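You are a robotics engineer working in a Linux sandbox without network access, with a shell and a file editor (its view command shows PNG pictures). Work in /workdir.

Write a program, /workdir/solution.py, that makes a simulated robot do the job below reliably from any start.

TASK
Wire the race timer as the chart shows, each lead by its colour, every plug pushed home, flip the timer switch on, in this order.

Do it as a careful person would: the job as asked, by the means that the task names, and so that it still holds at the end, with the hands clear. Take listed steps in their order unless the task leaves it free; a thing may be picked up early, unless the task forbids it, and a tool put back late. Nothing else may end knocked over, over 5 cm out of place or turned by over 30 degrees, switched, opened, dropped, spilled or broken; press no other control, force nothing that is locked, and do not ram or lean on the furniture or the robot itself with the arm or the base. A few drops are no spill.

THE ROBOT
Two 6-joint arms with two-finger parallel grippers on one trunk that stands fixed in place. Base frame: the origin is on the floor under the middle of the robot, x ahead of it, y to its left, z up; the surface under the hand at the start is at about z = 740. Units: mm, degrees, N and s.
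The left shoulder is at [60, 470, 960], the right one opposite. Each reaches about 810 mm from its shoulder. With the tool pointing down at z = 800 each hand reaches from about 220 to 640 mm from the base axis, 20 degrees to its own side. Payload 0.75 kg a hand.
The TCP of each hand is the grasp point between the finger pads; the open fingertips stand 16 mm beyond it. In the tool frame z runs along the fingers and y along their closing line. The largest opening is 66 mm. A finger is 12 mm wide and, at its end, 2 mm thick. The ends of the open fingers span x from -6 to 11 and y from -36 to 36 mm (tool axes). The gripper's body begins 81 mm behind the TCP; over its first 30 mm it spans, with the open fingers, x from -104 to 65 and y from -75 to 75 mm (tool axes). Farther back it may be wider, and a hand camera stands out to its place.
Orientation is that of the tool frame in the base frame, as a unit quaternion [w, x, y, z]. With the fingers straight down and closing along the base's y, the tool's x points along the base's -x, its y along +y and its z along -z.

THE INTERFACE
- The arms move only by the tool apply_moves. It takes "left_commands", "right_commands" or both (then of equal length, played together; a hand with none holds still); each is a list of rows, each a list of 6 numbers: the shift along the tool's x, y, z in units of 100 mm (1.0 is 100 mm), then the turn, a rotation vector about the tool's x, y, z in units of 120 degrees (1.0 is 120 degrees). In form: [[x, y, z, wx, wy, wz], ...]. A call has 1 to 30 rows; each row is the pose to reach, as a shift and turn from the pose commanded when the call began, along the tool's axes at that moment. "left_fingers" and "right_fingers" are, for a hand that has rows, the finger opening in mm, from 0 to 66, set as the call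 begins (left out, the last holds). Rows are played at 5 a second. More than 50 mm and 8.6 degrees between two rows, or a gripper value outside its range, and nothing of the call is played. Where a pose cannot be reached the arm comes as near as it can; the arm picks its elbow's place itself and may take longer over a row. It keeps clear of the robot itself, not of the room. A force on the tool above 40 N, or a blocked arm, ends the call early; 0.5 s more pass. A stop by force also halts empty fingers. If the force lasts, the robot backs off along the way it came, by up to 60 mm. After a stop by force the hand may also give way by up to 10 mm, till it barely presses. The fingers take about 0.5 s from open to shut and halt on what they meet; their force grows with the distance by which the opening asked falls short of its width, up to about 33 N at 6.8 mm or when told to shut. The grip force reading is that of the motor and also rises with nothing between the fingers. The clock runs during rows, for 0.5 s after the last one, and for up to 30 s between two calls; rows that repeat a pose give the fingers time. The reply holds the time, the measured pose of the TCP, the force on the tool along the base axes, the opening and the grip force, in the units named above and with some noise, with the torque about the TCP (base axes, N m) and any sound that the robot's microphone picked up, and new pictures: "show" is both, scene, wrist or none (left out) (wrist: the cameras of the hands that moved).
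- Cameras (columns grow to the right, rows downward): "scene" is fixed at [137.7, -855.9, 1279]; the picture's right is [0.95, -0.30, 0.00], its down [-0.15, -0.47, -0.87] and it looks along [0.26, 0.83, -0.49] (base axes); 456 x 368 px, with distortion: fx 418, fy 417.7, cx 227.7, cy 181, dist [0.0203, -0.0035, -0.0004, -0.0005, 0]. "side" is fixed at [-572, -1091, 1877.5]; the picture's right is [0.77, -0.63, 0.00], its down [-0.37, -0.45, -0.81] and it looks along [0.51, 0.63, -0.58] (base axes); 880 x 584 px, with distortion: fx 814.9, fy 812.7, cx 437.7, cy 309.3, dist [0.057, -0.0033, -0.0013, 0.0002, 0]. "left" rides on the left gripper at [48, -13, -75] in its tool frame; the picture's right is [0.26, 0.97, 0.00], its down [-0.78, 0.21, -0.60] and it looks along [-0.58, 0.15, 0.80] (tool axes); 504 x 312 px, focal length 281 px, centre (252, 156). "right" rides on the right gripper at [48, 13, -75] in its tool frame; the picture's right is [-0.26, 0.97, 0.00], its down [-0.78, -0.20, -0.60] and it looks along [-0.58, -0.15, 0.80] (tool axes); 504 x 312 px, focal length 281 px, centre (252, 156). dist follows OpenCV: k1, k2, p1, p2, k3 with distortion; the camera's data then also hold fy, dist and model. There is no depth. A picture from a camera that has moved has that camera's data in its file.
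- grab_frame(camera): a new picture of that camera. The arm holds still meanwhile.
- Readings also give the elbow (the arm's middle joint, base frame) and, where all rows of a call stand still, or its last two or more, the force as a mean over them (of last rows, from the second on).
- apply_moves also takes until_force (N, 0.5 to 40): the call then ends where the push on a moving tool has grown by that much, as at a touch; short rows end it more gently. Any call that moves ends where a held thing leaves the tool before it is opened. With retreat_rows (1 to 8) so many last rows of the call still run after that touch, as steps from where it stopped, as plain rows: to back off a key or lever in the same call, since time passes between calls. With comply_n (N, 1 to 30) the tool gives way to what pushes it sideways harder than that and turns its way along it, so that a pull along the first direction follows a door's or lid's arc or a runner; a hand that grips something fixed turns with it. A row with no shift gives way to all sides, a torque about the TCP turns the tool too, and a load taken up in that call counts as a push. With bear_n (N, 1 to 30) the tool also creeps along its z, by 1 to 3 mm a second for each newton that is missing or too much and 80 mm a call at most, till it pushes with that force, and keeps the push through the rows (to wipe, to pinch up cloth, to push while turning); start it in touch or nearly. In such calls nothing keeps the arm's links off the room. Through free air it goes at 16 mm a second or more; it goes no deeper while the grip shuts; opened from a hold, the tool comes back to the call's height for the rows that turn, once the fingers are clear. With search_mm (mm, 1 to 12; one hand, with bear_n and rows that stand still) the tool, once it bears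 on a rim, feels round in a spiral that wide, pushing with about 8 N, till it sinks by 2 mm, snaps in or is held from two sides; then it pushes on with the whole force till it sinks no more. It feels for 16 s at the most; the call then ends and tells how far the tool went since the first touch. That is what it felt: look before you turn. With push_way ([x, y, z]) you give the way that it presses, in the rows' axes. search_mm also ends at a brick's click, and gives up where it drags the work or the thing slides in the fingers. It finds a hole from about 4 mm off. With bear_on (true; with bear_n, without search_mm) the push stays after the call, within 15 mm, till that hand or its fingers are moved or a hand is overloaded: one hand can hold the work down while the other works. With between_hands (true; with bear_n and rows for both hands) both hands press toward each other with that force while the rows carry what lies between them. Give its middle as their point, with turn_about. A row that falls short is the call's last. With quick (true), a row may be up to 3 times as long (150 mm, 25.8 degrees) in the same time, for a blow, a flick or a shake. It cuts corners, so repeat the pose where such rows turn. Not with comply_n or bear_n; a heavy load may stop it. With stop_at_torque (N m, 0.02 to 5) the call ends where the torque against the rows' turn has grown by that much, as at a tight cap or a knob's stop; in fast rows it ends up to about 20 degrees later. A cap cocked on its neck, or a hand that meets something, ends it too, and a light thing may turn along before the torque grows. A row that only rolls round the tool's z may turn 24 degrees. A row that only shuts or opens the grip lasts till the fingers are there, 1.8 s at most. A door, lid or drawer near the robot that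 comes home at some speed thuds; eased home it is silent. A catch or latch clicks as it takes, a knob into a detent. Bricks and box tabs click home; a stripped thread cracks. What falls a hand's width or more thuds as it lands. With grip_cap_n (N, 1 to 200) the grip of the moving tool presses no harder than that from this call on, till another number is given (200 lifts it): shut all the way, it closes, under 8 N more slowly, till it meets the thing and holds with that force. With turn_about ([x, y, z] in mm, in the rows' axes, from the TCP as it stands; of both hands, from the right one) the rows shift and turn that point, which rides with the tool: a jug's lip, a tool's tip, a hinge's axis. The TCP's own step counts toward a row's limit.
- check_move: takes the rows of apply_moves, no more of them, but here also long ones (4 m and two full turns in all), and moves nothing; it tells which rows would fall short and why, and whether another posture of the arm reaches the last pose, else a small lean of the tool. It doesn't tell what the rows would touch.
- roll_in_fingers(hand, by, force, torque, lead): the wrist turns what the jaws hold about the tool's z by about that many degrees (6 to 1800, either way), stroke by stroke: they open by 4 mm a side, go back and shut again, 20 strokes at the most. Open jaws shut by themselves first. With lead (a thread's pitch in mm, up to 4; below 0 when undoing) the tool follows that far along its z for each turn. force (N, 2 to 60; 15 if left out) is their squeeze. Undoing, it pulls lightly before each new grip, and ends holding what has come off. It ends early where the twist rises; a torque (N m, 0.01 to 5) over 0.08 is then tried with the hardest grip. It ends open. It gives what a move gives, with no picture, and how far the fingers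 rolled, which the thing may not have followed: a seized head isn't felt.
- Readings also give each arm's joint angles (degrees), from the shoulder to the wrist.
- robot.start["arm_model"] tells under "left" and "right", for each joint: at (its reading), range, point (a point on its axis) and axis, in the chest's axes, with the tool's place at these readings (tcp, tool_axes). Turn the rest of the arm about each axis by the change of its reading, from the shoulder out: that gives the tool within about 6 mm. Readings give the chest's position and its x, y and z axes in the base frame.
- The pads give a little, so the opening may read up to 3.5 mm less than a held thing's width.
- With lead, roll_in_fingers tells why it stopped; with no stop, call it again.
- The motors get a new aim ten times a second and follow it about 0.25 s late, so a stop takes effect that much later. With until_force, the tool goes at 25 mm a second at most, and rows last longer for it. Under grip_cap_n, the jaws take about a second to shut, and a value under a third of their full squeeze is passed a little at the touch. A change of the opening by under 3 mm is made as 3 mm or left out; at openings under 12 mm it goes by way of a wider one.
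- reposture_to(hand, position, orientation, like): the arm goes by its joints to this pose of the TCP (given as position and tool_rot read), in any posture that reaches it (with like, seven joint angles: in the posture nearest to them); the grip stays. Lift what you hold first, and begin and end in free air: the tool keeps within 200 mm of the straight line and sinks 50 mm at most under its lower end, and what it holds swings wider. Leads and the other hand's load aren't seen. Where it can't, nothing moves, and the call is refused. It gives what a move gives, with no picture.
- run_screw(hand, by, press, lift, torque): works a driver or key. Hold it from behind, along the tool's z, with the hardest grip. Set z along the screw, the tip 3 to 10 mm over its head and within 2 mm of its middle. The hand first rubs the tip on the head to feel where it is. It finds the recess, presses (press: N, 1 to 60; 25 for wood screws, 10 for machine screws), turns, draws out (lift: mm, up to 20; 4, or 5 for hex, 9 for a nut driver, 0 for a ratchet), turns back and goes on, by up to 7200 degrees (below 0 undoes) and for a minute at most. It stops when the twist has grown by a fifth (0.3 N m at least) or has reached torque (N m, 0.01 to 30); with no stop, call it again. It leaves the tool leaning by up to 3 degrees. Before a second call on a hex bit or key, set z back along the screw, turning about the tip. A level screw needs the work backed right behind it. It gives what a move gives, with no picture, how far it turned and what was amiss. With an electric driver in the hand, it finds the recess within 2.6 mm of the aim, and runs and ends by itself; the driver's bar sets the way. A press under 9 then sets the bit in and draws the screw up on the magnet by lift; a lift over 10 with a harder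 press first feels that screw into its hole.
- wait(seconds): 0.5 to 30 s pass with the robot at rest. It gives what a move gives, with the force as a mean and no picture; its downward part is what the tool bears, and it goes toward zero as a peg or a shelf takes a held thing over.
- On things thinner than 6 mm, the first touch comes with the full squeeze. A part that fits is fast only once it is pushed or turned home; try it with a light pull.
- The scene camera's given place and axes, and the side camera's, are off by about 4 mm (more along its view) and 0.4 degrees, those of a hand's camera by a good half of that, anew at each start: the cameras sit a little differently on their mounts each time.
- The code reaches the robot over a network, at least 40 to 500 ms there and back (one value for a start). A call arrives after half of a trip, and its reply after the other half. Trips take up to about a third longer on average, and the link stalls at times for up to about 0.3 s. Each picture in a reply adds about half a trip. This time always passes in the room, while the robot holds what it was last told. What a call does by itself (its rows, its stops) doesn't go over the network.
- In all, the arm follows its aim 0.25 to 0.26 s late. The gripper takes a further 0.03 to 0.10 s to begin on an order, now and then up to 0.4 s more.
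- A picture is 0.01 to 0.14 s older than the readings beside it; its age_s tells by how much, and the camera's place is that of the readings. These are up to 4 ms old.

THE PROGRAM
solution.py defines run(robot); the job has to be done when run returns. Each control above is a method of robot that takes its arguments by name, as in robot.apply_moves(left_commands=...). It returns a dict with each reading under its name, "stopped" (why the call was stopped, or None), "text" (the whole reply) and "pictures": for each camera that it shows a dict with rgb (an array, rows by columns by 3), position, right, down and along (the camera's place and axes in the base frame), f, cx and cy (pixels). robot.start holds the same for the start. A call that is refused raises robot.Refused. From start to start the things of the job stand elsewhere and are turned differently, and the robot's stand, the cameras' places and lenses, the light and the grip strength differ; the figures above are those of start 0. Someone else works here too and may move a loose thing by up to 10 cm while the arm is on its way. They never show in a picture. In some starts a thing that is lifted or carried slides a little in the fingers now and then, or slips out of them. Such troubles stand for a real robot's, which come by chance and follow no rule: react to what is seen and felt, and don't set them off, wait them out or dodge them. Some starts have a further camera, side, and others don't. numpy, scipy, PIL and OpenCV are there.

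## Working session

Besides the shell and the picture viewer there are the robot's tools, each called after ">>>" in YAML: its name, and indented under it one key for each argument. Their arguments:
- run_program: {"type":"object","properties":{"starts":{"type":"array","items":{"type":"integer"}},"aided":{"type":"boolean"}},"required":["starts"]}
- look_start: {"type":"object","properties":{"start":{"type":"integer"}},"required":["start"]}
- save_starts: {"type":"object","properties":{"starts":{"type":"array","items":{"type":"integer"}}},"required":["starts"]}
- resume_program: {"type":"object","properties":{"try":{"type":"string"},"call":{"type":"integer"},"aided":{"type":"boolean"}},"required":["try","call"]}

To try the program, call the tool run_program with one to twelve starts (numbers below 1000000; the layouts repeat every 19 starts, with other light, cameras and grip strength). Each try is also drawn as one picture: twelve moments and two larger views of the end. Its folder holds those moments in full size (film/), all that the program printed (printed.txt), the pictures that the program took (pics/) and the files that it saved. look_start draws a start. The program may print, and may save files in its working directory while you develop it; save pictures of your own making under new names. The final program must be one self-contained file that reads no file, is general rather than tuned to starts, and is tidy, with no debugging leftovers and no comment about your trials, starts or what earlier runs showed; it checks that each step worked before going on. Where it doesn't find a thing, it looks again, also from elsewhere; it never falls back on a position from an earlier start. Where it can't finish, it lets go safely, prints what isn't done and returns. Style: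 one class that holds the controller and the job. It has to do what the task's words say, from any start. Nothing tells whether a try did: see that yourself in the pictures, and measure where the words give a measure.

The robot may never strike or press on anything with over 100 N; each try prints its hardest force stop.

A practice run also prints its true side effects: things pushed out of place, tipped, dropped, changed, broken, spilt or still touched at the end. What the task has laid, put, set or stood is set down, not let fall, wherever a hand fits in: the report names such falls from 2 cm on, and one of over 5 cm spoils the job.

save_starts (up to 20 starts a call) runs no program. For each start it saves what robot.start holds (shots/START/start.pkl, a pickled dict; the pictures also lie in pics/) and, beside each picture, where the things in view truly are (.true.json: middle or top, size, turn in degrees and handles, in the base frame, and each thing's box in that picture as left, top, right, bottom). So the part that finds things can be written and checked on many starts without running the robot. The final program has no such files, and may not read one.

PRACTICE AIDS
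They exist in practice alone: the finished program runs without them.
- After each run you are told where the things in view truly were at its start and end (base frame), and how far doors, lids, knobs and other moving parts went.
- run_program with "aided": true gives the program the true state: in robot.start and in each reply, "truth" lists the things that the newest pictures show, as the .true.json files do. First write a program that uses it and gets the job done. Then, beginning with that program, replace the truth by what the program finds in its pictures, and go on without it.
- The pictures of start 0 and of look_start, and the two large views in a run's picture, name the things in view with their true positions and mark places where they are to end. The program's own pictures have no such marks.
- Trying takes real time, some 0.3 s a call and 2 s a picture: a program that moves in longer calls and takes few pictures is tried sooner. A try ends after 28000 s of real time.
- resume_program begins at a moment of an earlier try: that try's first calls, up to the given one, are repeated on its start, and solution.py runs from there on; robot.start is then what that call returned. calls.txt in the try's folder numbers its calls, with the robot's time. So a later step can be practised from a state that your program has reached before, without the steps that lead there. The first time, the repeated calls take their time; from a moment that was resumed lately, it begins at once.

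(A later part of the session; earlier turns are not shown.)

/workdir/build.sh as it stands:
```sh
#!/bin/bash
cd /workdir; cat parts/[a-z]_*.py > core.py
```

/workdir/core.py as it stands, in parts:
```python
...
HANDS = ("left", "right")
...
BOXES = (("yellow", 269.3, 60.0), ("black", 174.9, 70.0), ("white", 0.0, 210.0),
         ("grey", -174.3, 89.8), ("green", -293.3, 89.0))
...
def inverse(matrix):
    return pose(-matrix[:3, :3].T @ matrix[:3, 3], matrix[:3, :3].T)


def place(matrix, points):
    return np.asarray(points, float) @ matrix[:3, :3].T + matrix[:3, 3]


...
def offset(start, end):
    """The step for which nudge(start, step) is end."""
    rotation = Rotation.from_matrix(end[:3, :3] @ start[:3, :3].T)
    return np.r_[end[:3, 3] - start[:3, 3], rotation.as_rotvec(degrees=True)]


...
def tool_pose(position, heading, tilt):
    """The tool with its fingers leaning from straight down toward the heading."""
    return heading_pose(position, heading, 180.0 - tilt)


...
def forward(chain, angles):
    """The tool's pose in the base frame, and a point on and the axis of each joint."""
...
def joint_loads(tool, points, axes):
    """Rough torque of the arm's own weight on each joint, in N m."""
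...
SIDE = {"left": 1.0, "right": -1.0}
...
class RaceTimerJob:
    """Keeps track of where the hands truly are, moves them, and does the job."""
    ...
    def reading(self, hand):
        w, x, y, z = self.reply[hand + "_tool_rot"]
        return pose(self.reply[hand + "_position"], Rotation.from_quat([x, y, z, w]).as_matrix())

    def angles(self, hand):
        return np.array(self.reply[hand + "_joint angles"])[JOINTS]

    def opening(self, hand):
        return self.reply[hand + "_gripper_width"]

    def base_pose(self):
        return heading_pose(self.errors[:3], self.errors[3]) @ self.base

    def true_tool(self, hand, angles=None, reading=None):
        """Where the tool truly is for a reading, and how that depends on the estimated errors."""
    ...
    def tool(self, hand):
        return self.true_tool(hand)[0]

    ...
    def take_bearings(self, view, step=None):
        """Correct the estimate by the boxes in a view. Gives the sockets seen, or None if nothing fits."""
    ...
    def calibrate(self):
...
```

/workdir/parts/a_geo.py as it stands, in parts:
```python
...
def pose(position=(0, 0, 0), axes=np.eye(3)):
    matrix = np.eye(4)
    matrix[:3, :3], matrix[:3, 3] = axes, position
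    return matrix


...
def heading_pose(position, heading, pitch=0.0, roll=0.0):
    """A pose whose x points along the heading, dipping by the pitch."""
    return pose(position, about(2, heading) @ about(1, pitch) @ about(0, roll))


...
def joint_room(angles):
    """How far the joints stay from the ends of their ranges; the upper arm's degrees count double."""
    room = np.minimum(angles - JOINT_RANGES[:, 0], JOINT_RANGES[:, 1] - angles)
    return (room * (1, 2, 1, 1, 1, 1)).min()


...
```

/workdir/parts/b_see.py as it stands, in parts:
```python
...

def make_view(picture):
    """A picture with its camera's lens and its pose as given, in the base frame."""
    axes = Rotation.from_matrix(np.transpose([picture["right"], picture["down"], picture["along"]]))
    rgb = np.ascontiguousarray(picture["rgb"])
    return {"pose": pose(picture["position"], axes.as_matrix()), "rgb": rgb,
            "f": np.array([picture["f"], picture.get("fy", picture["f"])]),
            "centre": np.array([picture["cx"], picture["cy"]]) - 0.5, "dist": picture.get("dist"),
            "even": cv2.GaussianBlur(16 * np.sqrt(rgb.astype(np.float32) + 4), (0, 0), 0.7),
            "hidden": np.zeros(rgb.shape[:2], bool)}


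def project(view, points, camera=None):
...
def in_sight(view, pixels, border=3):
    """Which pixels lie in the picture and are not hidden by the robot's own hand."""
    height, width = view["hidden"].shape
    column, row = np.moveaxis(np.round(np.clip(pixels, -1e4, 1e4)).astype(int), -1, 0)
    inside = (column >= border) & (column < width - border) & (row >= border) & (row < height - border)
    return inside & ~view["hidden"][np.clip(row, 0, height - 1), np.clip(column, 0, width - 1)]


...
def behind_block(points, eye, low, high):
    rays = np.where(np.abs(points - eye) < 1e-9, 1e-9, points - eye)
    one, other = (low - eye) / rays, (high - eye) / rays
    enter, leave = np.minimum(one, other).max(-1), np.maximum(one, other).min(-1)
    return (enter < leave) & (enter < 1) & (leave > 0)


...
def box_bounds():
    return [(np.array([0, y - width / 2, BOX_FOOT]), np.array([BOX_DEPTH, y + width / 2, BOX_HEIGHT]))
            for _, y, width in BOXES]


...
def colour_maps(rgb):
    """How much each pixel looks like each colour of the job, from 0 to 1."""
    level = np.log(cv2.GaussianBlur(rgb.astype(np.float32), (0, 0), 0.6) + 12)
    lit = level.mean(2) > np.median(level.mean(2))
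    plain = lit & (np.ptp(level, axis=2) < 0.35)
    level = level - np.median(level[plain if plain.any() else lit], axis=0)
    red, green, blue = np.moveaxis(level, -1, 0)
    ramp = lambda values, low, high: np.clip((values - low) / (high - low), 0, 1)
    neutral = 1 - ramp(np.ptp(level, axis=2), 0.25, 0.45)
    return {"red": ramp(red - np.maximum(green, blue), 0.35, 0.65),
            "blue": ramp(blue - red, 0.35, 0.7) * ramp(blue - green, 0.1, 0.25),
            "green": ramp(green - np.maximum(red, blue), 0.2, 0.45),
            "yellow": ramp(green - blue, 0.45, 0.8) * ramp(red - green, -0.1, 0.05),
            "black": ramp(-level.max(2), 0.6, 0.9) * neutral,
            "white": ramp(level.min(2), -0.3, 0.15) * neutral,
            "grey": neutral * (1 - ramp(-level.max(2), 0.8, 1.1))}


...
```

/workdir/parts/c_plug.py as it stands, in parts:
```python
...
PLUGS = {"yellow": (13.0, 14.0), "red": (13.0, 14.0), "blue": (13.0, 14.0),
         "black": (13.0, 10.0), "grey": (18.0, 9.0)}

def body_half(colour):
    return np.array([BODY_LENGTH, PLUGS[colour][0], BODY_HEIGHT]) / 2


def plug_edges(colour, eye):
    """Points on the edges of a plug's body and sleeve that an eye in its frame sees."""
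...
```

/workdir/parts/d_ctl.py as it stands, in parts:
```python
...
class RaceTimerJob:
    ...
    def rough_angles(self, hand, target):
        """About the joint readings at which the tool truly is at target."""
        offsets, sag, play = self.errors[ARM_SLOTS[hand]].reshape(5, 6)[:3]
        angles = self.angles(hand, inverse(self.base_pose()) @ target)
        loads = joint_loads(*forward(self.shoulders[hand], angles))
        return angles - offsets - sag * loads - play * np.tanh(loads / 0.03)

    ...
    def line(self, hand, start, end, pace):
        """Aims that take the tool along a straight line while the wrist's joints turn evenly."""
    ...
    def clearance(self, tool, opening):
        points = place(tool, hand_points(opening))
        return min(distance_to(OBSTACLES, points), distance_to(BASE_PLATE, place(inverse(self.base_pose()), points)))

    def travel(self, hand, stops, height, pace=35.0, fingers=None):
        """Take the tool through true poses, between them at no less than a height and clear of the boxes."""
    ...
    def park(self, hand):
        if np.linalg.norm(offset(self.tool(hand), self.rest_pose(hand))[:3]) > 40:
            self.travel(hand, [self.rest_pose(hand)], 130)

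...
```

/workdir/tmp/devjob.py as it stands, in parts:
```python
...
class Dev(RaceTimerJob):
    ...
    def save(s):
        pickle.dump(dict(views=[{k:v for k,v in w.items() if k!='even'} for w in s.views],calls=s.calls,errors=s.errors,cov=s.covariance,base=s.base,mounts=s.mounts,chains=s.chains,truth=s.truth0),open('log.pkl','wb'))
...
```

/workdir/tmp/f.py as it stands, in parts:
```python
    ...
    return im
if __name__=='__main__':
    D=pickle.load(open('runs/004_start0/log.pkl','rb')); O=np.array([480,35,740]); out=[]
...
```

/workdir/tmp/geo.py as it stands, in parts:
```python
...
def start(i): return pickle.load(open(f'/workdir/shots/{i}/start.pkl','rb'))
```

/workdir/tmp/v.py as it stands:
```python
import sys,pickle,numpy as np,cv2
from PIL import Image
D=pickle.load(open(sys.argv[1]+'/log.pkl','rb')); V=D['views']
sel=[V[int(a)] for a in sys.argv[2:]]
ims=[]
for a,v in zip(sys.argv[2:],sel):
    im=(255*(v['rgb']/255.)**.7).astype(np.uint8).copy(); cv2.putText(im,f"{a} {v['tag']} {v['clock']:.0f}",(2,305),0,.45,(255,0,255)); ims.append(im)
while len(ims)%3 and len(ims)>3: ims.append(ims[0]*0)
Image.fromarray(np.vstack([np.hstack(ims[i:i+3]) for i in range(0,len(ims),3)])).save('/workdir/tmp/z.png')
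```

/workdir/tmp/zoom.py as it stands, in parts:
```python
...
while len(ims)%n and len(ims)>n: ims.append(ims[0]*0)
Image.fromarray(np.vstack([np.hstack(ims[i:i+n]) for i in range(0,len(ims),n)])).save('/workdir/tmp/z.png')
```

```bash
cd /workdir; ./build.sh; cat > tmp/lay.py <<'E'
import sys; sys.path.insert(0,'/workdir')
from core import *
import json,glob
from PIL import Image
COL={'red':(220,0,0),'blue':(0,60,255),'yellow':(220,180,0),'black':(0,0,0),'grey':(130,130,130)}
def layout(s):
    T={}
    for f in glob.glob(f'/workdir/shots/{s}/pics/*.true.json'):
        for t in json.load(open(f))['things']: T[(t['name'],tuple(t['centre']))]=t
    T=list(T.values()); sw=[t for t in T if 'switch' in t['name']][0]['centre']; O=np.array([sw[0]-48,sw[1]+47,740])
    P={c:sorted([(np.array(t['centre'])-O,t['yaw']+90) for t in T if t['name']==c+' plug'],key=lambda p:-p[0][1]) for c in COL}
    return O,P
if __name__=='__main__':
    ims=[]
    for s in range(19):
        O,P=layout(s); im=np.full((180,500,3),255,np.uint8); f=lambda p:(int(250-p[1]*.4),int(40-p[0]*.4))
        for c,y,w in BOXES: cv2.rectangle(im,f((0,y-w/2)),f((70,y+w/2)),(0,0,0))
        cv2.line(im,f((186-O[0],600)),f((186-O[0],-600)),(200,200,200))
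        for c in P:
            if len(P[c])==2: cv2.line(im,f(P[c][0][0]),f(P[c][1][0]),COL[c],1,cv2.LINE_AA)
            for p,h in P[c]:
                d=np.array([np.cos(np.radians(h)),np.sin(np.radians(h)),0]); cv2.line(im,f(p-15*d),f(p+11*d),COL[c],4,cv2.LINE_AA); cv2.line(im,f(p),f(p+25*d),COL[c],1)
        cv2.putText(im,f'{s} {O[:2]}',(2,12),0,.45,(0,0,0)); cv2.drawMarker(im,f((-280,-O[1])),(255,0,255)); ims.append(im)
    ims+= [ims[0]*0]*2
    Image.fromarray(np.vstack([np.hstack(ims[i:i+3]) for i in range(0,21,3)])).save('/workdir/tmp/z.png')
E
export OMP_NUM_THREADS=1 OPENBLAS_NUM_THREADS=1; python3 tmp/lay.py; cat > tmp/t1.py <<'E'
import sys; sys.path.insert(0,'/workdir')
from core import *; import pickle
np.set_printoptions(precision=2,suppress=True,linewidth=200)
class R: pass
for s in (0,5,9):
    r=R(); r.start=pickle.load(open(f'shots/{s}/start.pkl','rb'))
    j=RaceTimerJob(r)
    for h in HANDS:
        q=j.angles(h); print(h,j.shoulders[h],q,r.start[h+'_joint angles'],offset(forward(j.shoulders[h],q)[0],j.reading(h)), joint_loads(*forward(j.shoulders[h],q)))
    print(j.given_mounts['left'])
    T,J=j.true_tool('left',j.reading('left'))
    for k in (3,4,5,7,8,9,11,13,17,22,25,28,31):
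        j.errors[k]+=.01; T2=j.true_tool('left',j.reading('left'))[0]; j.errors[k]-=.01
        if s==0: print(k,offset(T,T2)/.01-J[:,k])
E
python3 tmp/t1.py
```

```text
left [ 60.2 469.8 960. ] [-43.57  30.44  68.47   0.03  82.06 -43.35] [43.6, 19.3, 0.0, 79.6, 0.0, 82.1, 43.4] [0. 0. 0. 0. 0. 0.] [ 0.    7.08  3.82  0.02 -0.03 -0.  ]
right [  60.2 -470.2  960. ] [60.29 24.69 56.65 -0.1  99.52 60.05] [60.2, 13.5, 0.0, 68.0, -0.1, 99.5, 60.0] [ 0.  0. -0.  0. -0. -0.] [ 0.    6.51  3.83 -0.02 -0.02  0.  ]
[[  0.26  -0.78  -0.58  47.25]
 [  0.97   0.2    0.15 -13.28]
 [ -0.    -0.6    0.8  -75.  ]
 [  0.     0.     0.     1.  ]]
3 [-0. -0.  0. -0.  0. -0.]
4 [-0.  0.  0.  0. -0.  0.]
5 [-0.  0. -0.  0.  0. -0.]
7 [ 0. -0.  0.  0. -0.  0.]
8 [ 0. -0.  0.  0.  0.  0.]
9 [-0. -0. -0.  0. -0.  0.]
11 [-0.02  0.02 -0.    0.    0.    0.  ]
13 [ 0. -0.  0. -0. -0. -0.]
17 [-0.  0. -0.  0.  0. -0.]
22 [-0. -0. -0.  0.  0.  0.]
25 [ 0.  0.  0.  0. -0. -0.]
28 [-0.  0.  0.  0.  0.  0.]
31 [ 0.  0.  0. -0.  0.  0.]
left [ 60.  470.  960.1] [-50.37  18.8   73.29   0.01  88.65 -50.14] [50.4, 7.6, 0.0, 84.5, 0.0, 88.7, 50.1] [ 0.  0.  0. -0. -0. -0.] [ 0.    5.94  3.87  0.02 -0.03 -0.  ]
right [  60.  -470.   960.1] [52.42 29.42 65.09  0.01 86.23 52.08] [52.4, 18.2, 0.0, 76.3, 0.1, 86.3, 52.1] [-0. -0. -0.  0. -0.  0.] [ 0.    7.02  3.86 -0.02 -0.03  0.  ]
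[[  0.26  -0.78  -0.58  47.45]
 [  0.97   0.2    0.15 -13.44]
 [ -0.    -0.6    0.8  -75.06]
 [  0.     0.     0.     1.  ]]
left [ 60.  470.  960.2] [-40.84  19.22  69.84  -0.1   91.76 -40.61] [40.8, 8.0, 0.0, 81.1, 0.2, 91.8, 40.5] [ 0. -0.  0.  0.  0. -0.] [ 0.    5.98  3.87  0.02 -0.03 -0.  ]
right [  60.  -470.   960.2] [53.14 33.2  64.29 -0.05 83.34 52.8 ] [53.1, 22.1, 0.0, 75.4, 0.0, 83.5, 52.8] [ 0. -0.  0. -0.  0.  0.] [ 0.    7.36  3.84 -0.02 -0.03  0.  ]
[[  0.25  -0.78  -0.58  47.66]
 [  0.97   0.2    0.15 -11.69]
 [  0.    -0.6    0.8  -75.13]
 [  0.     0.     0.     1.  ]]
```

View /workdir/tmp/z.png

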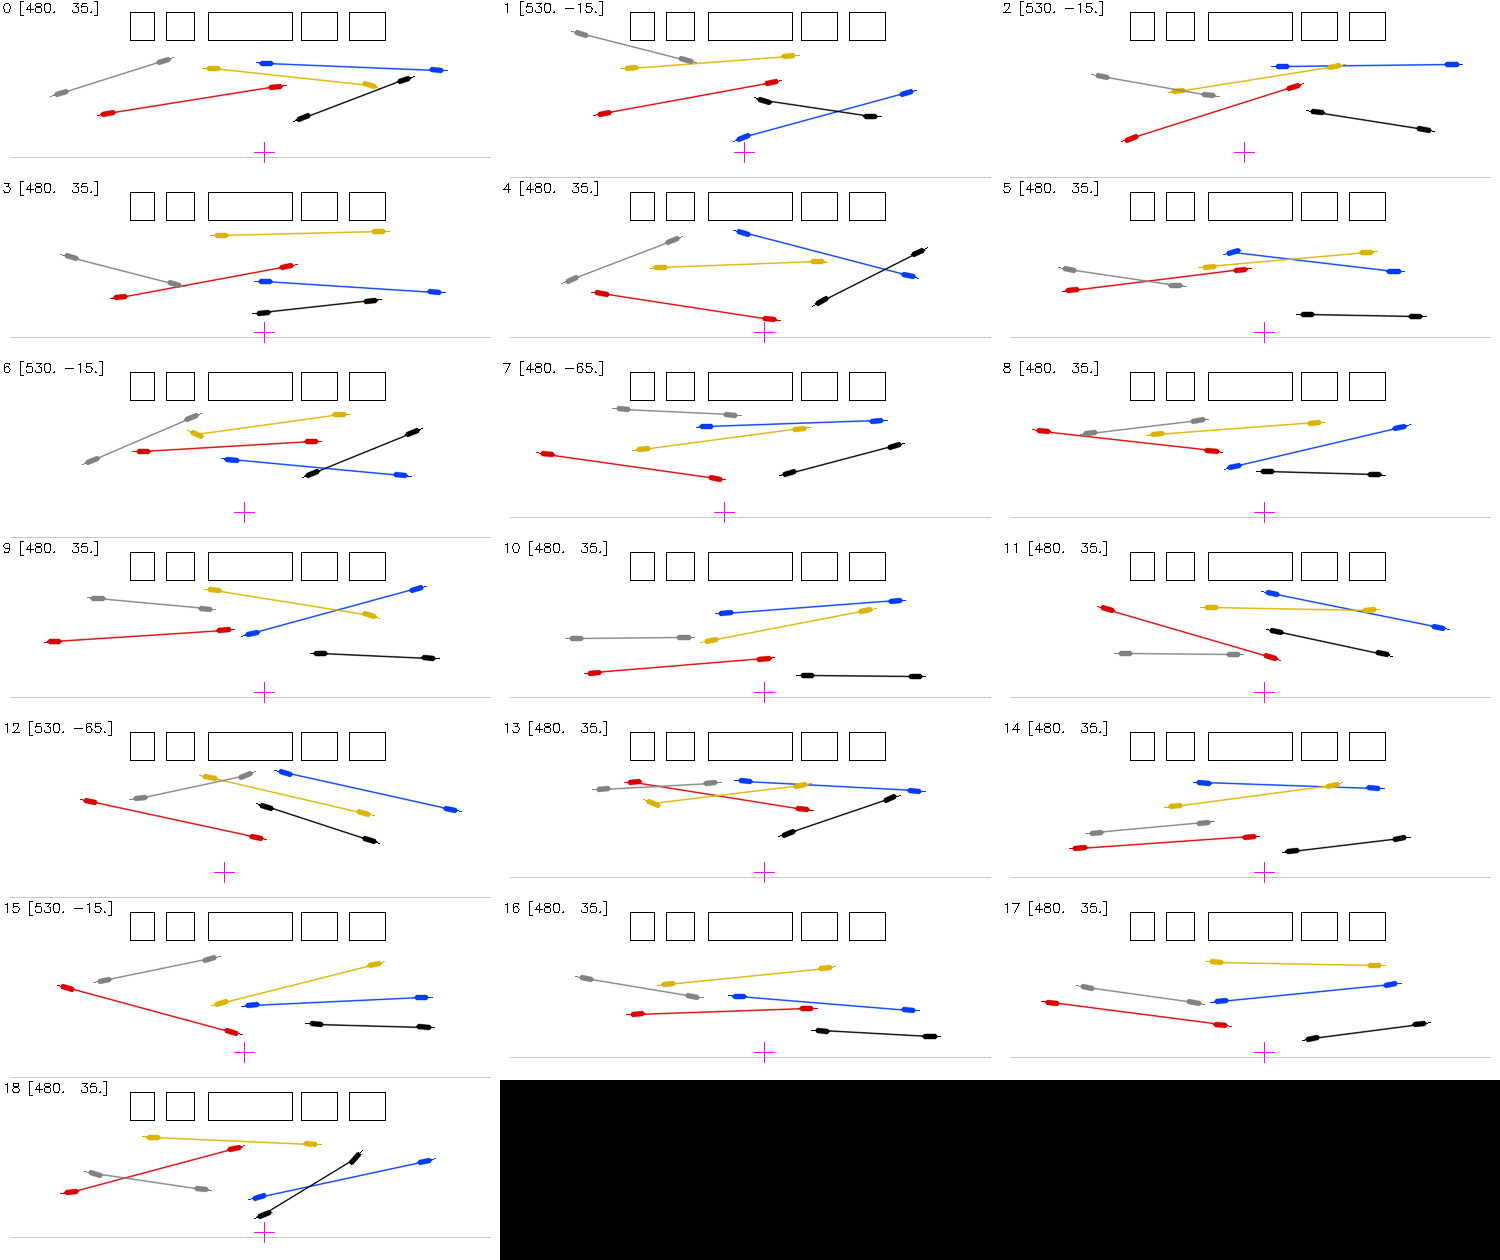

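```bash
cd /workdir; cat > tmp/devjob.py <<'E'
import sys, pickle, time; sys.path.insert(0,'/workdir')
from core import *
np.set_printoptions(precision=1,suppress=True,linewidth=200)
class Spy:
    def __init__(s,robot): s.r=robot; s.start=robot.start; s.Refused=robot.Refused; s.truth=robot.start.get('truth'); s.n=0
    def grab_frame(s,**k):
        s.n+=1; r=s.r.grab_frame(**k); s.truth=r.get('truth'); return r
    def apply_moves(s,**k): s.n+=1; return s.r.apply_moves(**k)
    def wait(s,**k): s.n+=1; return s.r.wait(**k)
class Dev(RaceTimerJob):
    def __init__(s,robot,state=None):
        robot=Spy(robot)
        if state:
            s.__dict__.update(pickle.load(open(state,'rb'))); s.robot=robot; robot.n=s.ncall
            if 'left_position' in robot.start: s.reply=robot.start
        else: super().__init__(robot); s.truth0=robot.start.get('truth')
        s.views=[]; s.calls=[]; s.talk=False
    def mark(s,name):
        s.ncall=s.robot.n
        print('MARK',name,'t',s.reply['clock'],'call',s.ncall)
        d={k:v for k,v in s.__dict__.items() if k not in('robot','views','calls')}; d['reply']={k:v for k,v in s.reply.items() if k!='pictures'}
        pickle.dump(d,open(name+'.pkl','wb'))
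    def view(s,hand,*a,**k):
        v=super().view(hand,*a,**k); v['tag']=sys._getframe(1).f_code.co_name; v['open']=s.opening(hand); v['clock']=s.reply['clock']; v['base']=s.base_pose(); v['truth']=s.robot.truth; v['call']=s.robot.n; s.views.append(v); return v
    def play(s,hand,aims,fingers=None):
        ok=super().play(hand,aims,fingers); r=s.reply
        extra=[l for l in r['text'].split('\n') if not l.startswith(('left','right','chest','clock'))]
        s.calls.append((hand,s.aims[hand],s.reading(hand),s.tool(hand),{k:v for k,v in r.items() if k not in('pictures','truth')},s.robot.n))
        if s.talk or not ok:
            print(f"  #{s.robot.n} {r['clock']:.1f}",hand[0],'aim-read',offset(s.reading(hand),s.aims[hand])[:3],'true',s.tool(hand)[:3,3],'F',r[hand+'_force'],'w',s.opening(hand),extra)
        return ok
    def truth(s):
        return s.robot.grab_frame(camera='side').get('truth',[])
    def save(s):
        V=[]
        for w in s.views:
            w={k:v for k,v in w.items() if k not in('even','maps')}; w['hidden']=np.packbits(w['hidden']); V.append(w)
        pickle.dump(dict(views=V,calls=s.calls,errors=s.errors,cov=s.covariance,base=s.base,mounts=s.mounts,given=s.given_mounts,truth=s.truth0),open('log.pkl','wb'))
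    def origin(s):
        sw=[t for t in s.truth0 if 'switch' in t['name']][0]['centre']; return np.array([sw[0]-48,sw[1]+47,740])
    def true_plugs(s,colour,T=None):
        return [(np.array(t['centre'])-s.origin(),t.get('yaw'),t.get('tilt')) for t in (T or s.truth()) if t['name']==colour+' plug']
E
cat > solution.py <<'E'
import sys; sys.path.insert(0,'/workdir/tmp')
from devjob import *
def run(robot):
    t=time.process_time()
    j=Dev(robot)
    try:
        j.calibrate()
        print('origin',inverse(j.base_pose())[:3,3],j.origin(),'mount',[j.mounts[h][:3,3]-j.given_mounts[h][:3,3] for h in HANDS])
        print([(v['fit'][1],v['fit'][2],len(v['fit'][3])) for v in j.views if 'fit' in v])
        j.mark('m1')
        for h in HANDS:
            for y in (520,370,220,70):
                j.travel(h,[tool_pose((-195,SIDE[h]*y,215),0,-20)],200)
                v=j.view(h); j.take_bearings(v)
            j.park(h)
        print([(v['fit'][1],v['fit'][2],len(v['fit'][3])) for v in j.views[-8:]],j.reply['clock'],time.process_time()-t)
    finally: j.save()
E
```

```text
(no output)
```

>>> run_program:
  starts: [0,1,13]
  aided: true

```text
start 0: the program ran to its end; ended at 69 s after 40 calls; force stops 0; side effects: none; picture: runs/014_start0/film.png
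truly, at the start (base frame, mm): red lead middle [330.0, 180.0, 743.0]; red plug middle [296.0, 392.0, 746.0], turned 9.0 degrees; red plug middle [363.0, -31.0, 746.0], turned -171.0 degrees; black lead middle [333.0, -224.0, 743.0]; black plug middle [285.0, -96.0, 746.0], turned 20.0 degrees; black plug middle [381.0, -352.0, 746.0], turned -160.0 degrees; grey lead middle [387.0, 379.0, 743.0]; grey plug middle [346.0, 509.0, 746.0], turned 18.0 degrees; grey plug middle [428.0, 249.0, 746.0], turned -162.0 degrees; blue lead middle [413.0, -219.0, 743.0]; blue plug middle [422.0, -5.0, 746.0], turned -2.0 degrees; blue plug middle [405.0, -433.0, 746.0], turned 179.0 degrees; yellow lead middle [398.0, -71.0, 743.0]; yellow plug middle [409.0, 128.0, 746.0], turned -2.0 degrees; yellow plug middle [366.0, -265.0, 746.0], turned 164.0 degrees; timer switch middle [528.0, -12.0, 816.0], slid to 0.0 (shut 0.0, open 15.0)
truly, at the end (base frame, mm): red lead middle [330.0, 180.0, 743.0]; red plug middle [296.0, 392.0, 746.0], turned 9.0 degrees; red plug middle [363.0, -31.0, 746.0], turned -171.0 degrees; black lead middle [333.0, -224.0, 743.0]; black plug middle [285.0, -96.0, 746.0], turned 20.0 degrees; black plug middle [381.0, -352.0, 746.0], turned -160.0 degrees; grey lead middle [387.0, 379.0, 743.0]; grey plug middle [346.0, 509.0, 746.0], turned 18.0 degrees; grey plug middle [428.0, 249.0, 746.0], turned -162.0 degrees; blue lead middle [413.0, -219.0, 743.0]; blue plug middle [422.0, -5.0, 746.0], turned -2.0 degrees; blue plug middle [405.0, -433.0, 746.0], turned 179.0 degrees; yellow lead middle [398.0, -71.0, 743.0]; yellow plug middle [409.0, 128.0, 746.0], turned -2.0 degrees; yellow plug middle [366.0, -265.0, 746.0], turned 164.0 degrees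; timer switch middle [528.0, -12.0, 816.0], slid to 0.0 (shut 0.0, open 15.0)
truly, parts that move: timer switch slides from 0 (shut) to 15 (open) mm: 0 at the start, 0 to 0 on the way, 0 at the end
origin [484.   34.3 743.9] [480.  35. 740.] mount [array([-0. ,  0.1, -2. ]), array([-0.8, -1.8,  3.3])]
[(np.int64(168), 216, 3), (np.int64(199), 251, 2), (np.int64(282), 380, 6), (np.int64(135), 202, 1), (np.int64(179), 219, 3), (np.int64(176), 224, 2), (np.int64(272), 378, 5), (np.int64(172), 217, 2)]
MARK m1 t 46.4 call 22
[(np.int64(0), 0, 0), (np.int64(63), 77, 0), (np.int64(159), 205, 0), (np.int64(141), 209, 0), (np.int64(0), 0, 0), (np.int64(33), 95, 0), (np.int64(127), 211, 0), (np.int64(151), 211, 0)] 69.2 8.965347501

start 1: the program ran to its end; ended at 69 s after 40 calls; force stops 0; side effects: none; picture: runs/014_start1/film.png
truly, at the start (base frame, mm): red lead middle [385.0, 140.0, 743.0]; red plug middle [346.0, 351.0, 746.0], turned 10.0 degrees; red plug middle [424.0, -70.0, 746.0], turned -170.0 degrees; black lead middle [347.0, -184.0, 745.0]; black plug middle [378.0, -50.0, 746.0], turned -18.0 degrees; black plug middle [339.0, -319.0, 746.0], turned -179.0 degrees; grey lead middle [513.0, 275.0, 743.0]; grey plug middle [546.0, 408.0, 746.0], turned -14.0 degrees; grey plug middle [480.0, 143.0, 746.0], turned 166.0 degrees; blue lead middle [347.0, -200.0, 743.0]; blue plug middle [286.0, 4.0, 746.0], turned 20.0 degrees; blue plug middle [398.0, -408.0, 746.0], turned -165.0 degrees; yellow lead middle [475.0, 86.0, 743.0]; yellow plug middle [460.0, 284.0, 746.0], turned 4.0 degrees; yellow plug middle [490.0, -113.0, 746.0], turned -176.0 degrees; timer switch middle [578.0, -62.0, 816.0], slid to 0.0 (shut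 0.0, open 15.0)
truly, at the end (base frame, mm): red lead middle [385.0, 140.0, 743.0]; red plug middle [346.0, 351.0, 746.0], turned 10.0 degrees; red plug middle [424.0, -70.0, 746.0], turned -170.0 degrees; black lead middle [347.0, -184.0, 745.0]; black plug middle [378.0, -50.0, 746.0], turned -18.0 degrees; black plug middle [339.0, -319.0, 746.0], turned -179.0 degrees; grey lead middle [513.0, 275.0, 743.0]; grey plug middle [546.0, 408.0, 746.0], turned -14.0 degrees; grey plug middle [480.0, 143.0, 746.0], turned 166.0 degrees; blue lead middle [347.0, -200.0, 743.0]; blue plug middle [286.0, 4.0, 746.0], turned 20.0 degrees; blue plug middle [398.0, -408.0, 746.0], turned -165.0 degrees; yellow lead middle [475.0, 86.0, 743.0]; yellow plug middle [460.0, 284.0, 746.0], turned 4.0 degrees; yellow plug middle [490.0, -113.0, 746.0], turned -176.0 degrees; timer switch middle [578.0, -62.0, 816.0], slid to 0.0 (shut 0.0, open 15.0)
truly, parts that move: timer switch slides from 0 (shut) to 15 (open) mm: 0 at the start, 0 to 0 on the way, 0 at the end
origin [533.6 -17.9 743.3] [530. -15. 740.] mount [array([-0.3, -2. ,  0.3]), array([-1.7,  0.9,  4.2])]
[(np.int64(123), 197, 4), (np.int64(194), 246, 2), (np.int64(283), 387, 4), (np.int64(148), 194, 1), (np.int64(143), 214, 5), (np.int64(153), 222, 1), (np.int64(217), 367, 5), (np.int64(158), 231, 2)]
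MARK m1 t 45.9 call 22
[(np.int64(0), 0, 0), (np.int64(22), 72, 0), (np.int64(161), 193, 0), (np.int64(128), 204, 0), (np.int64(0), 0, 0), (np.int64(39), 103, 0), (np.int64(142), 212, 0), (np.int64(129), 206, 0)] 68.8 9.250691849999999

start 13: the program ran to its end; ended at 73 s after 40 calls; force stops 0; side effects: none; picture: runs/014_start13/film.png
truly, at the start (base frame, mm): red lead middle [392.0, 113.0, 744.0]; red plug middle [425.0, 325.0, 747.0], turned 1.0 degrees; red plug middle [357.0, -99.0, 746.0], turned 174.0 degrees; black lead middle [340.0, -188.0, 743.0]; black plug middle [296.0, -59.0, 746.0], turned 19.0 degrees; black plug middle [384.0, -317.0, 746.0], turned -161.0 degrees; grey lead middle [415.0, 267.0, 743.0]; grey plug middle [407.0, 403.0, 746.0], turned 3.0 degrees; grey plug middle [422.0, 131.0, 746.0], turned -177.0 degrees; blue lead middle [416.0, -165.0, 743.0]; blue plug middle [427.0, 48.0, 746.0], turned -3.0 degrees; blue plug middle [403.0, -379.0, 746.0], turned 177.0 degrees; yellow lead middle [368.0, 95.0, 744.0]; yellow plug middle [372.0, 278.0, 746.0], turned -23.0 degrees; yellow plug middle [416.0, -93.0, 746.0], turned -170.0 degrees; timer switch middle [528.0, -12.0, 816.0], slid to 0.0 (shut 0.0, open 15.0)
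truly, at the end (base frame, mm): red lead middle [392.0, 113.0, 744.0]; red plug middle [425.0, 325.0, 747.0], turned 1.0 degrees; red plug middle [357.0, -99.0, 746.0], turned 174.0 degrees; black lead middle [340.0, -188.0, 743.0]; black plug middle [296.0, -59.0, 746.0], turned 19.0 degrees; black plug middle [384.0, -317.0, 746.0], turned -161.0 degrees; grey lead middle [415.0, 267.0, 743.0]; grey plug middle [407.0, 403.0, 746.0], turned 3.0 degrees; grey plug middle [422.0, 131.0, 746.0], turned -177.0 degrees; blue lead middle [416.0, -165.0, 743.0]; blue plug middle [427.0, 48.0, 746.0], turned -3.0 degrees; blue plug middle [403.0, -379.0, 746.0], turned 177.0 degrees; yellow lead middle [368.0, 95.0, 744.0]; yellow plug middle [372.0, 278.0, 746.0], turned -23.0 degrees; yellow plug middle [416.0, -93.0, 746.0], turned -170.0 degrees; timer switch middle [528.0, -12.0, 816.0], slid to 0.0 (shut 0.0, open 15.0)
truly, parts that move: timer switch slides from 0 (shut) to 15 (open) mm: 0 at the start, 0 to 0 on the way, 0 at the end
origin [485.   36.7 743.7] [480.  35. 740.] mount [array([-0.4, -0.6,  2.5]), array([ 0. , -0.6, -0.7])]
[(np.int64(149), 204, 3), (np.int64(194), 249, 2), (np.int64(272), 372, 6), (np.int64(120), 193, 1), (np.int64(173), 214, 4), (np.int64(171), 225, 2), (np.int64(265), 374, 5), (np.int64(168), 218, 2)]
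MARK m1 t 48.4 call 22
[(np.int64(0), 0, 0), (np.int64(25), 70, 0), (np.int64(183), 222, 0), (np.int64(138), 203, 0), (np.int64(0), 0, 0), (np.int64(38), 111, 0), (np.int64(141), 218, 0), (np.int64(153), 215, 0)] 72.7 9.055121238
```

```bash
cd /workdir; export OMP_NUM_THREADS=1 OPENBLAS_NUM_THREADS=1; python3 tmp/v.py runs/014_start13 10 11 12 13 14 15 16 17 1; ls -la --time-style=full-iso runs/014*/log.pkl runs/014*/pics/001*
```

```text
-rw-r--r-- 1 agent agent 8997560 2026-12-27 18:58:57.336310471 +0000 runs/014_start0/log.pkl
-rw-r--r-- 1 agent agent 8997537 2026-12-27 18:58:55.452310555 +0000 runs/014_start1/log.pkl
-rw-r--r-- 1 agent agent 8997562 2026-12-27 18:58:57.756310452 +0000 runs/014_start13/log.pklls: cannot access 'runs/014*/pics/001*': No such file or directory
```

View /workdir/tmp/z.png

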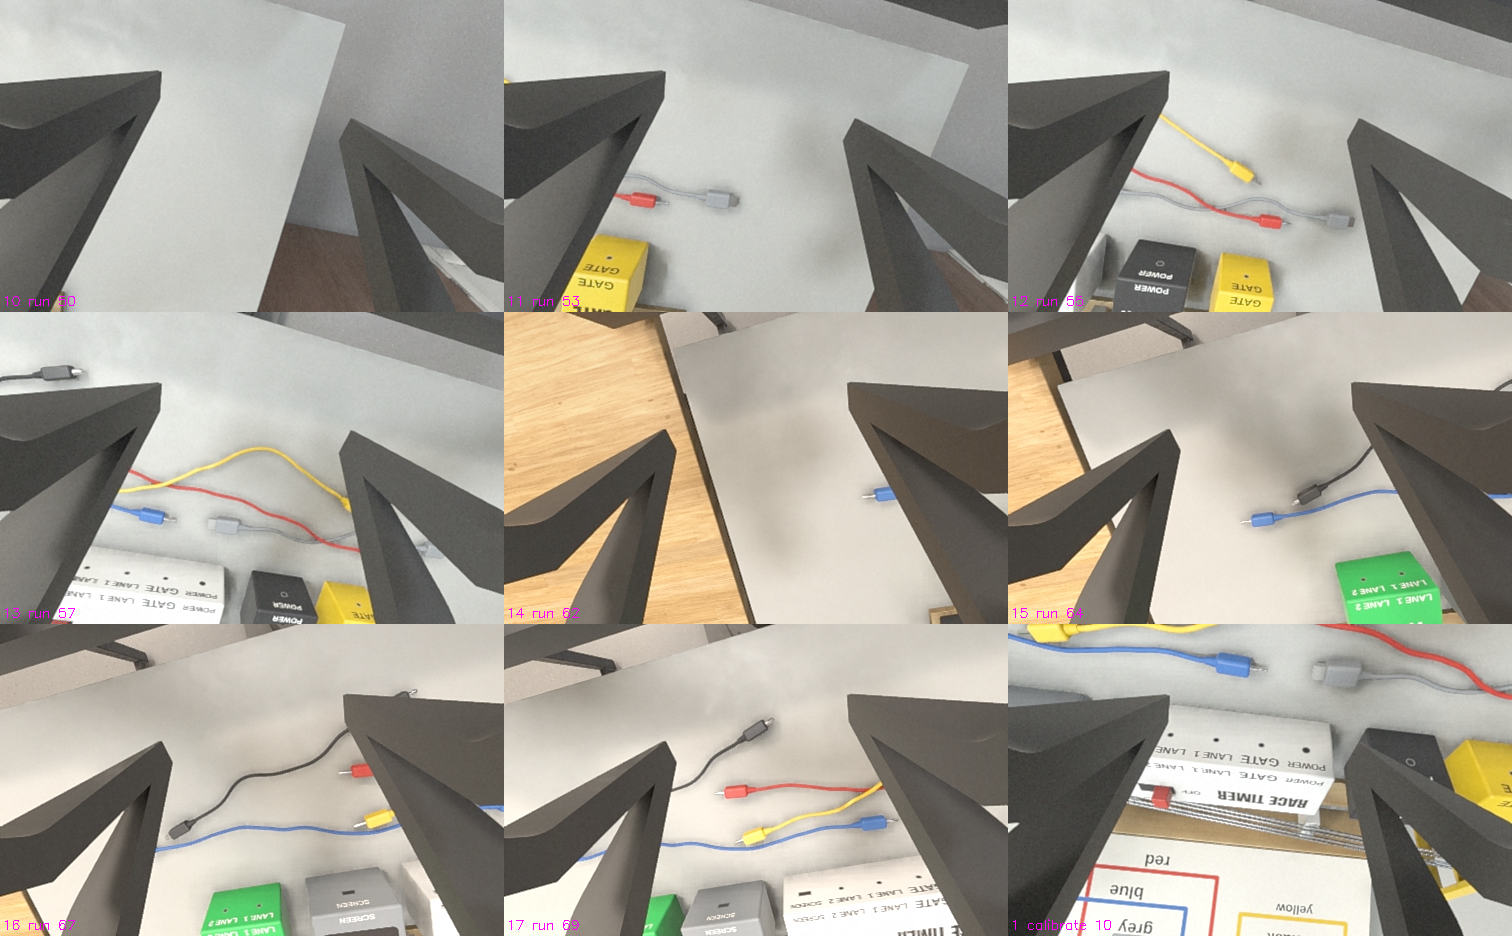

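```bash
cd /workdir; cat >> parts/c_plug.py <<'E'


def table_map(view, blocks):
    """How much the table in a view looks like each lead, in cells of 1 mm; blocks hide what is behind them."""
    rough = np.stack(np.meshgrid(*map(np.arange, MAP_LOW, MAP_HIGH, (4, 4), indexing="ij")), -1) + 1.5
    rough = np.dstack([rough, np.full(rough.shape[:2], 4.0)])
    eye = view["pose"][:3, 3]
    seen = in_sight(view, project(view, rough)) & (rough[..., 0] < eye[0] + 2 * eye[2])
    seen &= ((rough - eye) @ view["pose"][:3, 2] > 20) & (np.linalg.norm(rough - eye, axis=2) < 2 * eye[2])
    for low, high in blocks:
        seen[seen] = ~behind_block(rough[seen], eye, low - 3, high + 3)
    grow = lambda image, how: cv2.resize(np.float32(image), None, fx=4, fy=4, interpolation=how)
    level = np.log(cv2.remap(view["rgb"], grow(project(view, rough), cv2.INTER_LINEAR), None,
                             cv2.INTER_LINEAR) + np.float32(12))
    small = cv2.resize(level, None, fx=0.25, fy=0.25, interpolation=cv2.INTER_AREA)
    bare = seen
    for spread in (10, 6, 4, 3):
        weight = np.float32(bare)[..., None] + 1e-4 * np.float32(seen)[..., None]
        table = cv2.GaussianBlur(small * weight, (0, 0), spread)
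        table /= cv2.GaussianBlur(weight, (0, 0), spread)[..., None] + 1e-9
        bare = seen & ((small - table).min(2) > -0.06)
    red, green, blue = cv2.split(cv2.GaussianBlur(level - grow(table, cv2.INTER_LINEAR), (0, 0), 0.7))
    dark = -(red + green + blue) / 3
    neutral = ramp(np.maximum(abs(blue - red), abs(red - green)), 0.3, 0.2)
    likeness = {"red": ramp(red - np.maximum(green, blue), 0.2, 0.5),
                "blue": ramp(blue - red, 0.3, 0.55),
                "yellow": ramp(green - blue, 0.25, 0.55) * ramp(red - green, -0.15, -0.05),
                "black": ramp(dark, 0.6, 0.9) * neutral,
                "grey": ramp(dark + 3 * (blue - red), 0.15, 0.35) * ramp(dark, 1.1, 0.85) * neutral}
    seen = grow(seen, cv2.INTER_NEAREST)
    return {colour: values * seen for colour, values in likeness.items()}, seen
E
python3 - <<'E'
import re
p='/workdir/parts/b_see.py'; s=open(p).read()
s=s.replace("    ramp = lambda values, low, high: np.clip((values - low) / (high - low), 0, 1)\n","")
s=s.replace("def make_view(picture):",'''def ramp(values, low, high):
    return np.clip((values - low) / (high - low), 0, 1)


def make_view(picture):''')
open(p,'w').write(s)
p='/workdir/parts/c_plug.py'; s=open(p).read()
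s=s.replace('''

def body_half''','''# The part of the table where leads are looked for.
MAP_LOW, MAP_HIGH = np.array([-280, -596]), np.array([100, 596])


def body_half''')
s=s.replace("np.meshgrid(*map(np.arange, MAP_LOW, MAP_HIGH, (4, 4), indexing=\"ij\"))","np.meshgrid(*map(np.arange, MAP_LOW, MAP_HIGH, (4, 4)), indexing=\"ij\")")
open(p,'w').write(s)
E
./build.sh; cat > tmp/f.py <<'E'
import sys; sys.path.insert(0,'/workdir')
from core import *; import pickle, time
from PIL import Image
np.set_printoptions(precision=1,suppress=True,linewidth=200)
def load(run):
    D=pickle.load(open(f'/workdir/runs/{run}/log.pkl','rb'))
    for v in D['views']:
        v['even']=cv2.GaussianBlur(16 * np.sqrt(v['rgb'].astype(np.float32) + 4), (0, 0), 0.7)
        v['hidden']=np.unpackbits(v['hidden'])[:312*504].reshape(312,504)>0
    if D['truth']:
        sw=[t for t in D['truth'] if 'switch' in t['name']][0]['centre']; D['O']=np.array([sw[0]-48,sw[1]+47,740])
    return D
def draw(v,colour,P,z=4,h=62):
    c=project(v,P[:3,3]); M=np.array([[z,0,-z*(c[0]-h)],[0,z,-z*(c[1]-h)]])
    im=cv2.warpAffine((255*(v['rgb']/255.)**.7).astype(np.uint8),M,(int(2*h*z),int(2*h*z)),flags=cv2.INTER_CUBIC)
    pts=plug_edges(colour,place(inverse(P),v['pose'][:3,3]))[0]
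    for u in project(v,place(P,np.vstack([pts[::2],[(13+PLUGS[colour][1],0,0)]]))): cv2.circle(im,tuple(np.round(M@np.r_[u,1]).astype(int)),1,(255,0,255),-1)
    return im
def sheet(ims,n,path='/workdir/tmp/z.png'):
    ims=list(ims)
    while len(ims)%n and len(ims)>n: ims.append(ims[0]*0)
    Image.fromarray(np.vstack([np.hstack(ims[i:i+n]) for i in range(0,len(ims),n)])).save(path)
COL={'red':(255,0,0),'blue':(0,80,255),'yellow':(255,220,0),'black':(255,0,255),'grey':(0,255,0)}
E
cat > tmp/t2.py <<'E'
from f import *
ims=[]
for run in ('014_start13','014_start1','014_start0'):
  D=load(run)
  for i in (12,13,17):
    v=D['views'][i]; t=time.time(); L,seen=table_map(v,box_bounds()); print(time.time()-t)
    im=seen[...,None]*60+sum(L[c][...,None]*np.array(COL[c]) for c in L); y=int(v['pose'][1,3]+596); y=min(max(y,260),930)
    ims.append(np.clip(im,0,255).astype(np.uint8)[:330,y-260:y+260][::-1,::-1])
sheet(ims,3)
E
export OMP_NUM_THREADS=1 OPENBLAS_NUM_THREADS=1; cd tmp; python3 t2.py
```

```text
0.10609006881713867
0.08504939079284668
0.07050180435180664
0.054167747497558594
0.04572939872741699
0.07478737831115723
0.06489109992980957
0.07352018356323242
0.07328605651855469
```

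View /workdir/tmp/z.png

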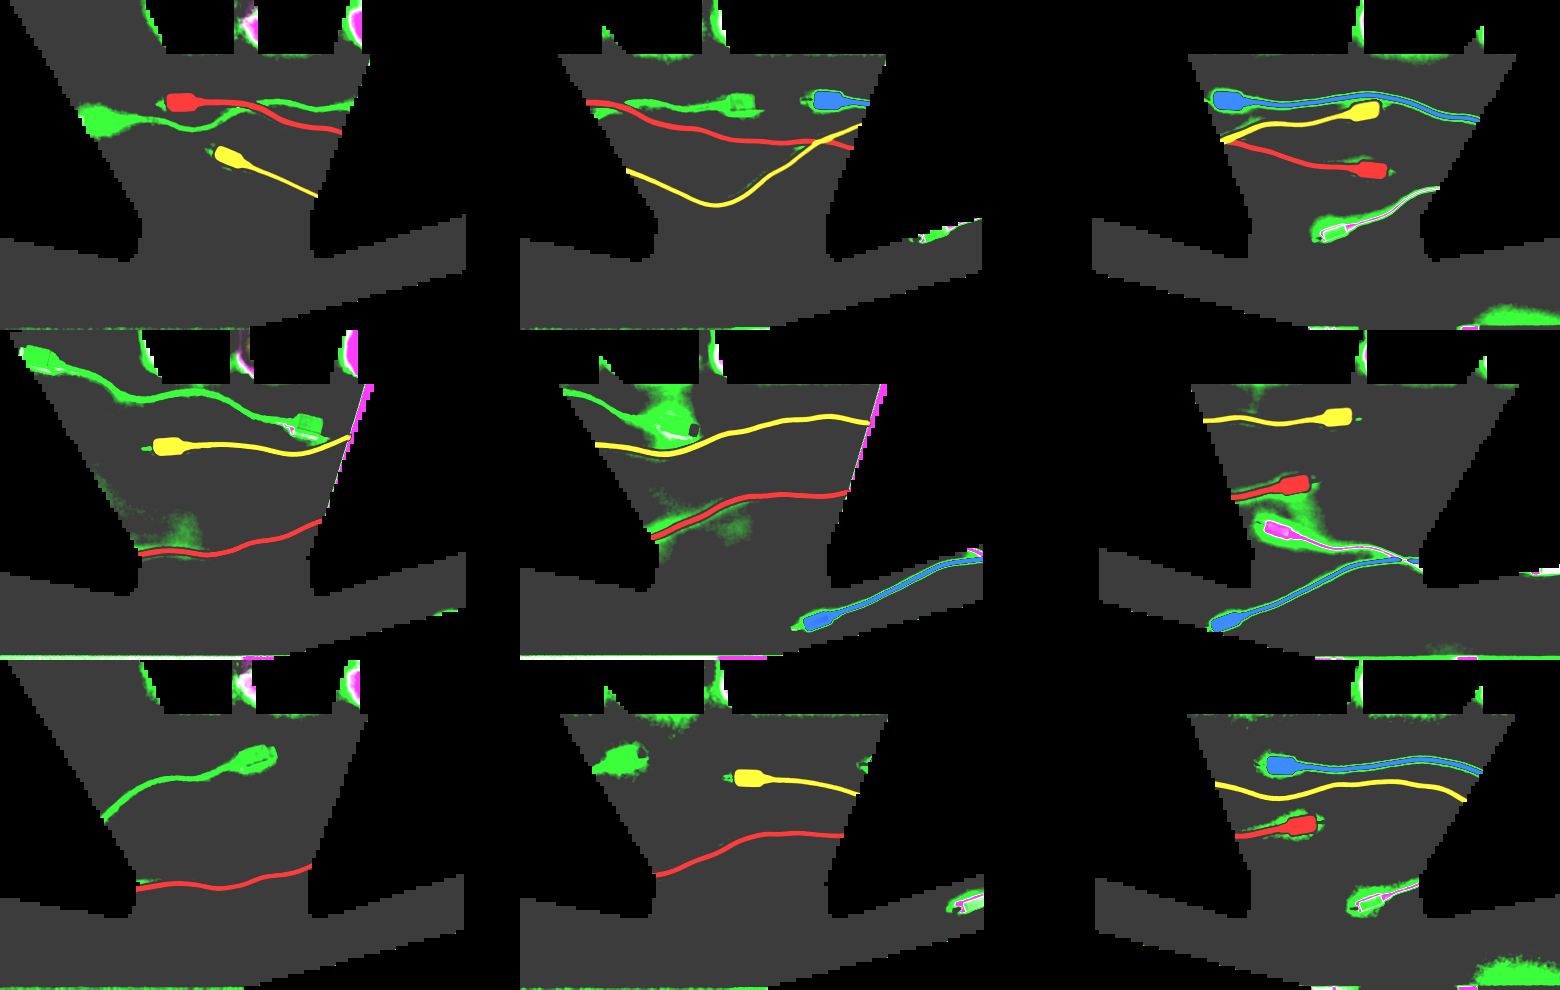

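```bash
cd /workdir; cat > solution.py <<'E'
import sys; sys.path.insert(0,'/workdir/tmp')
from devjob import *
def run(robot):
    j=Dev(robot)
    try:
        j.calibrate()
        print([int(100*v['fit'][1]/v['fit'][2]) for v in j.views if 'fit' in v],[j.mounts[h][:3,3]-j.given_mounts[h][:3,3] for h in HANDS])
        j.mark('m1')
        for h,c in zip(HANDS,('grey','black')):
            for y in (450,330,210,90,-20):
                j.travel(h,[tool_pose((-190,SIDE[h]*y,205),0,-20)],190)
                v=j.view(h); j.take_bearings(v)
            for p,yaw,_ in j.true_plugs(c,j.truth0):
                G=heading_pose(p,yaw+90)@pose((-40,0,80))@tool_pose((0,0,0),0,15)
                if joint_room(j.rough_angles(h,G))>5 and j.clearance(G,66)>10:
                    j.travel(h,[G],90); j.view(h)
            j.park(h)
    finally: j.save()
E
```

```text
(no output)
```

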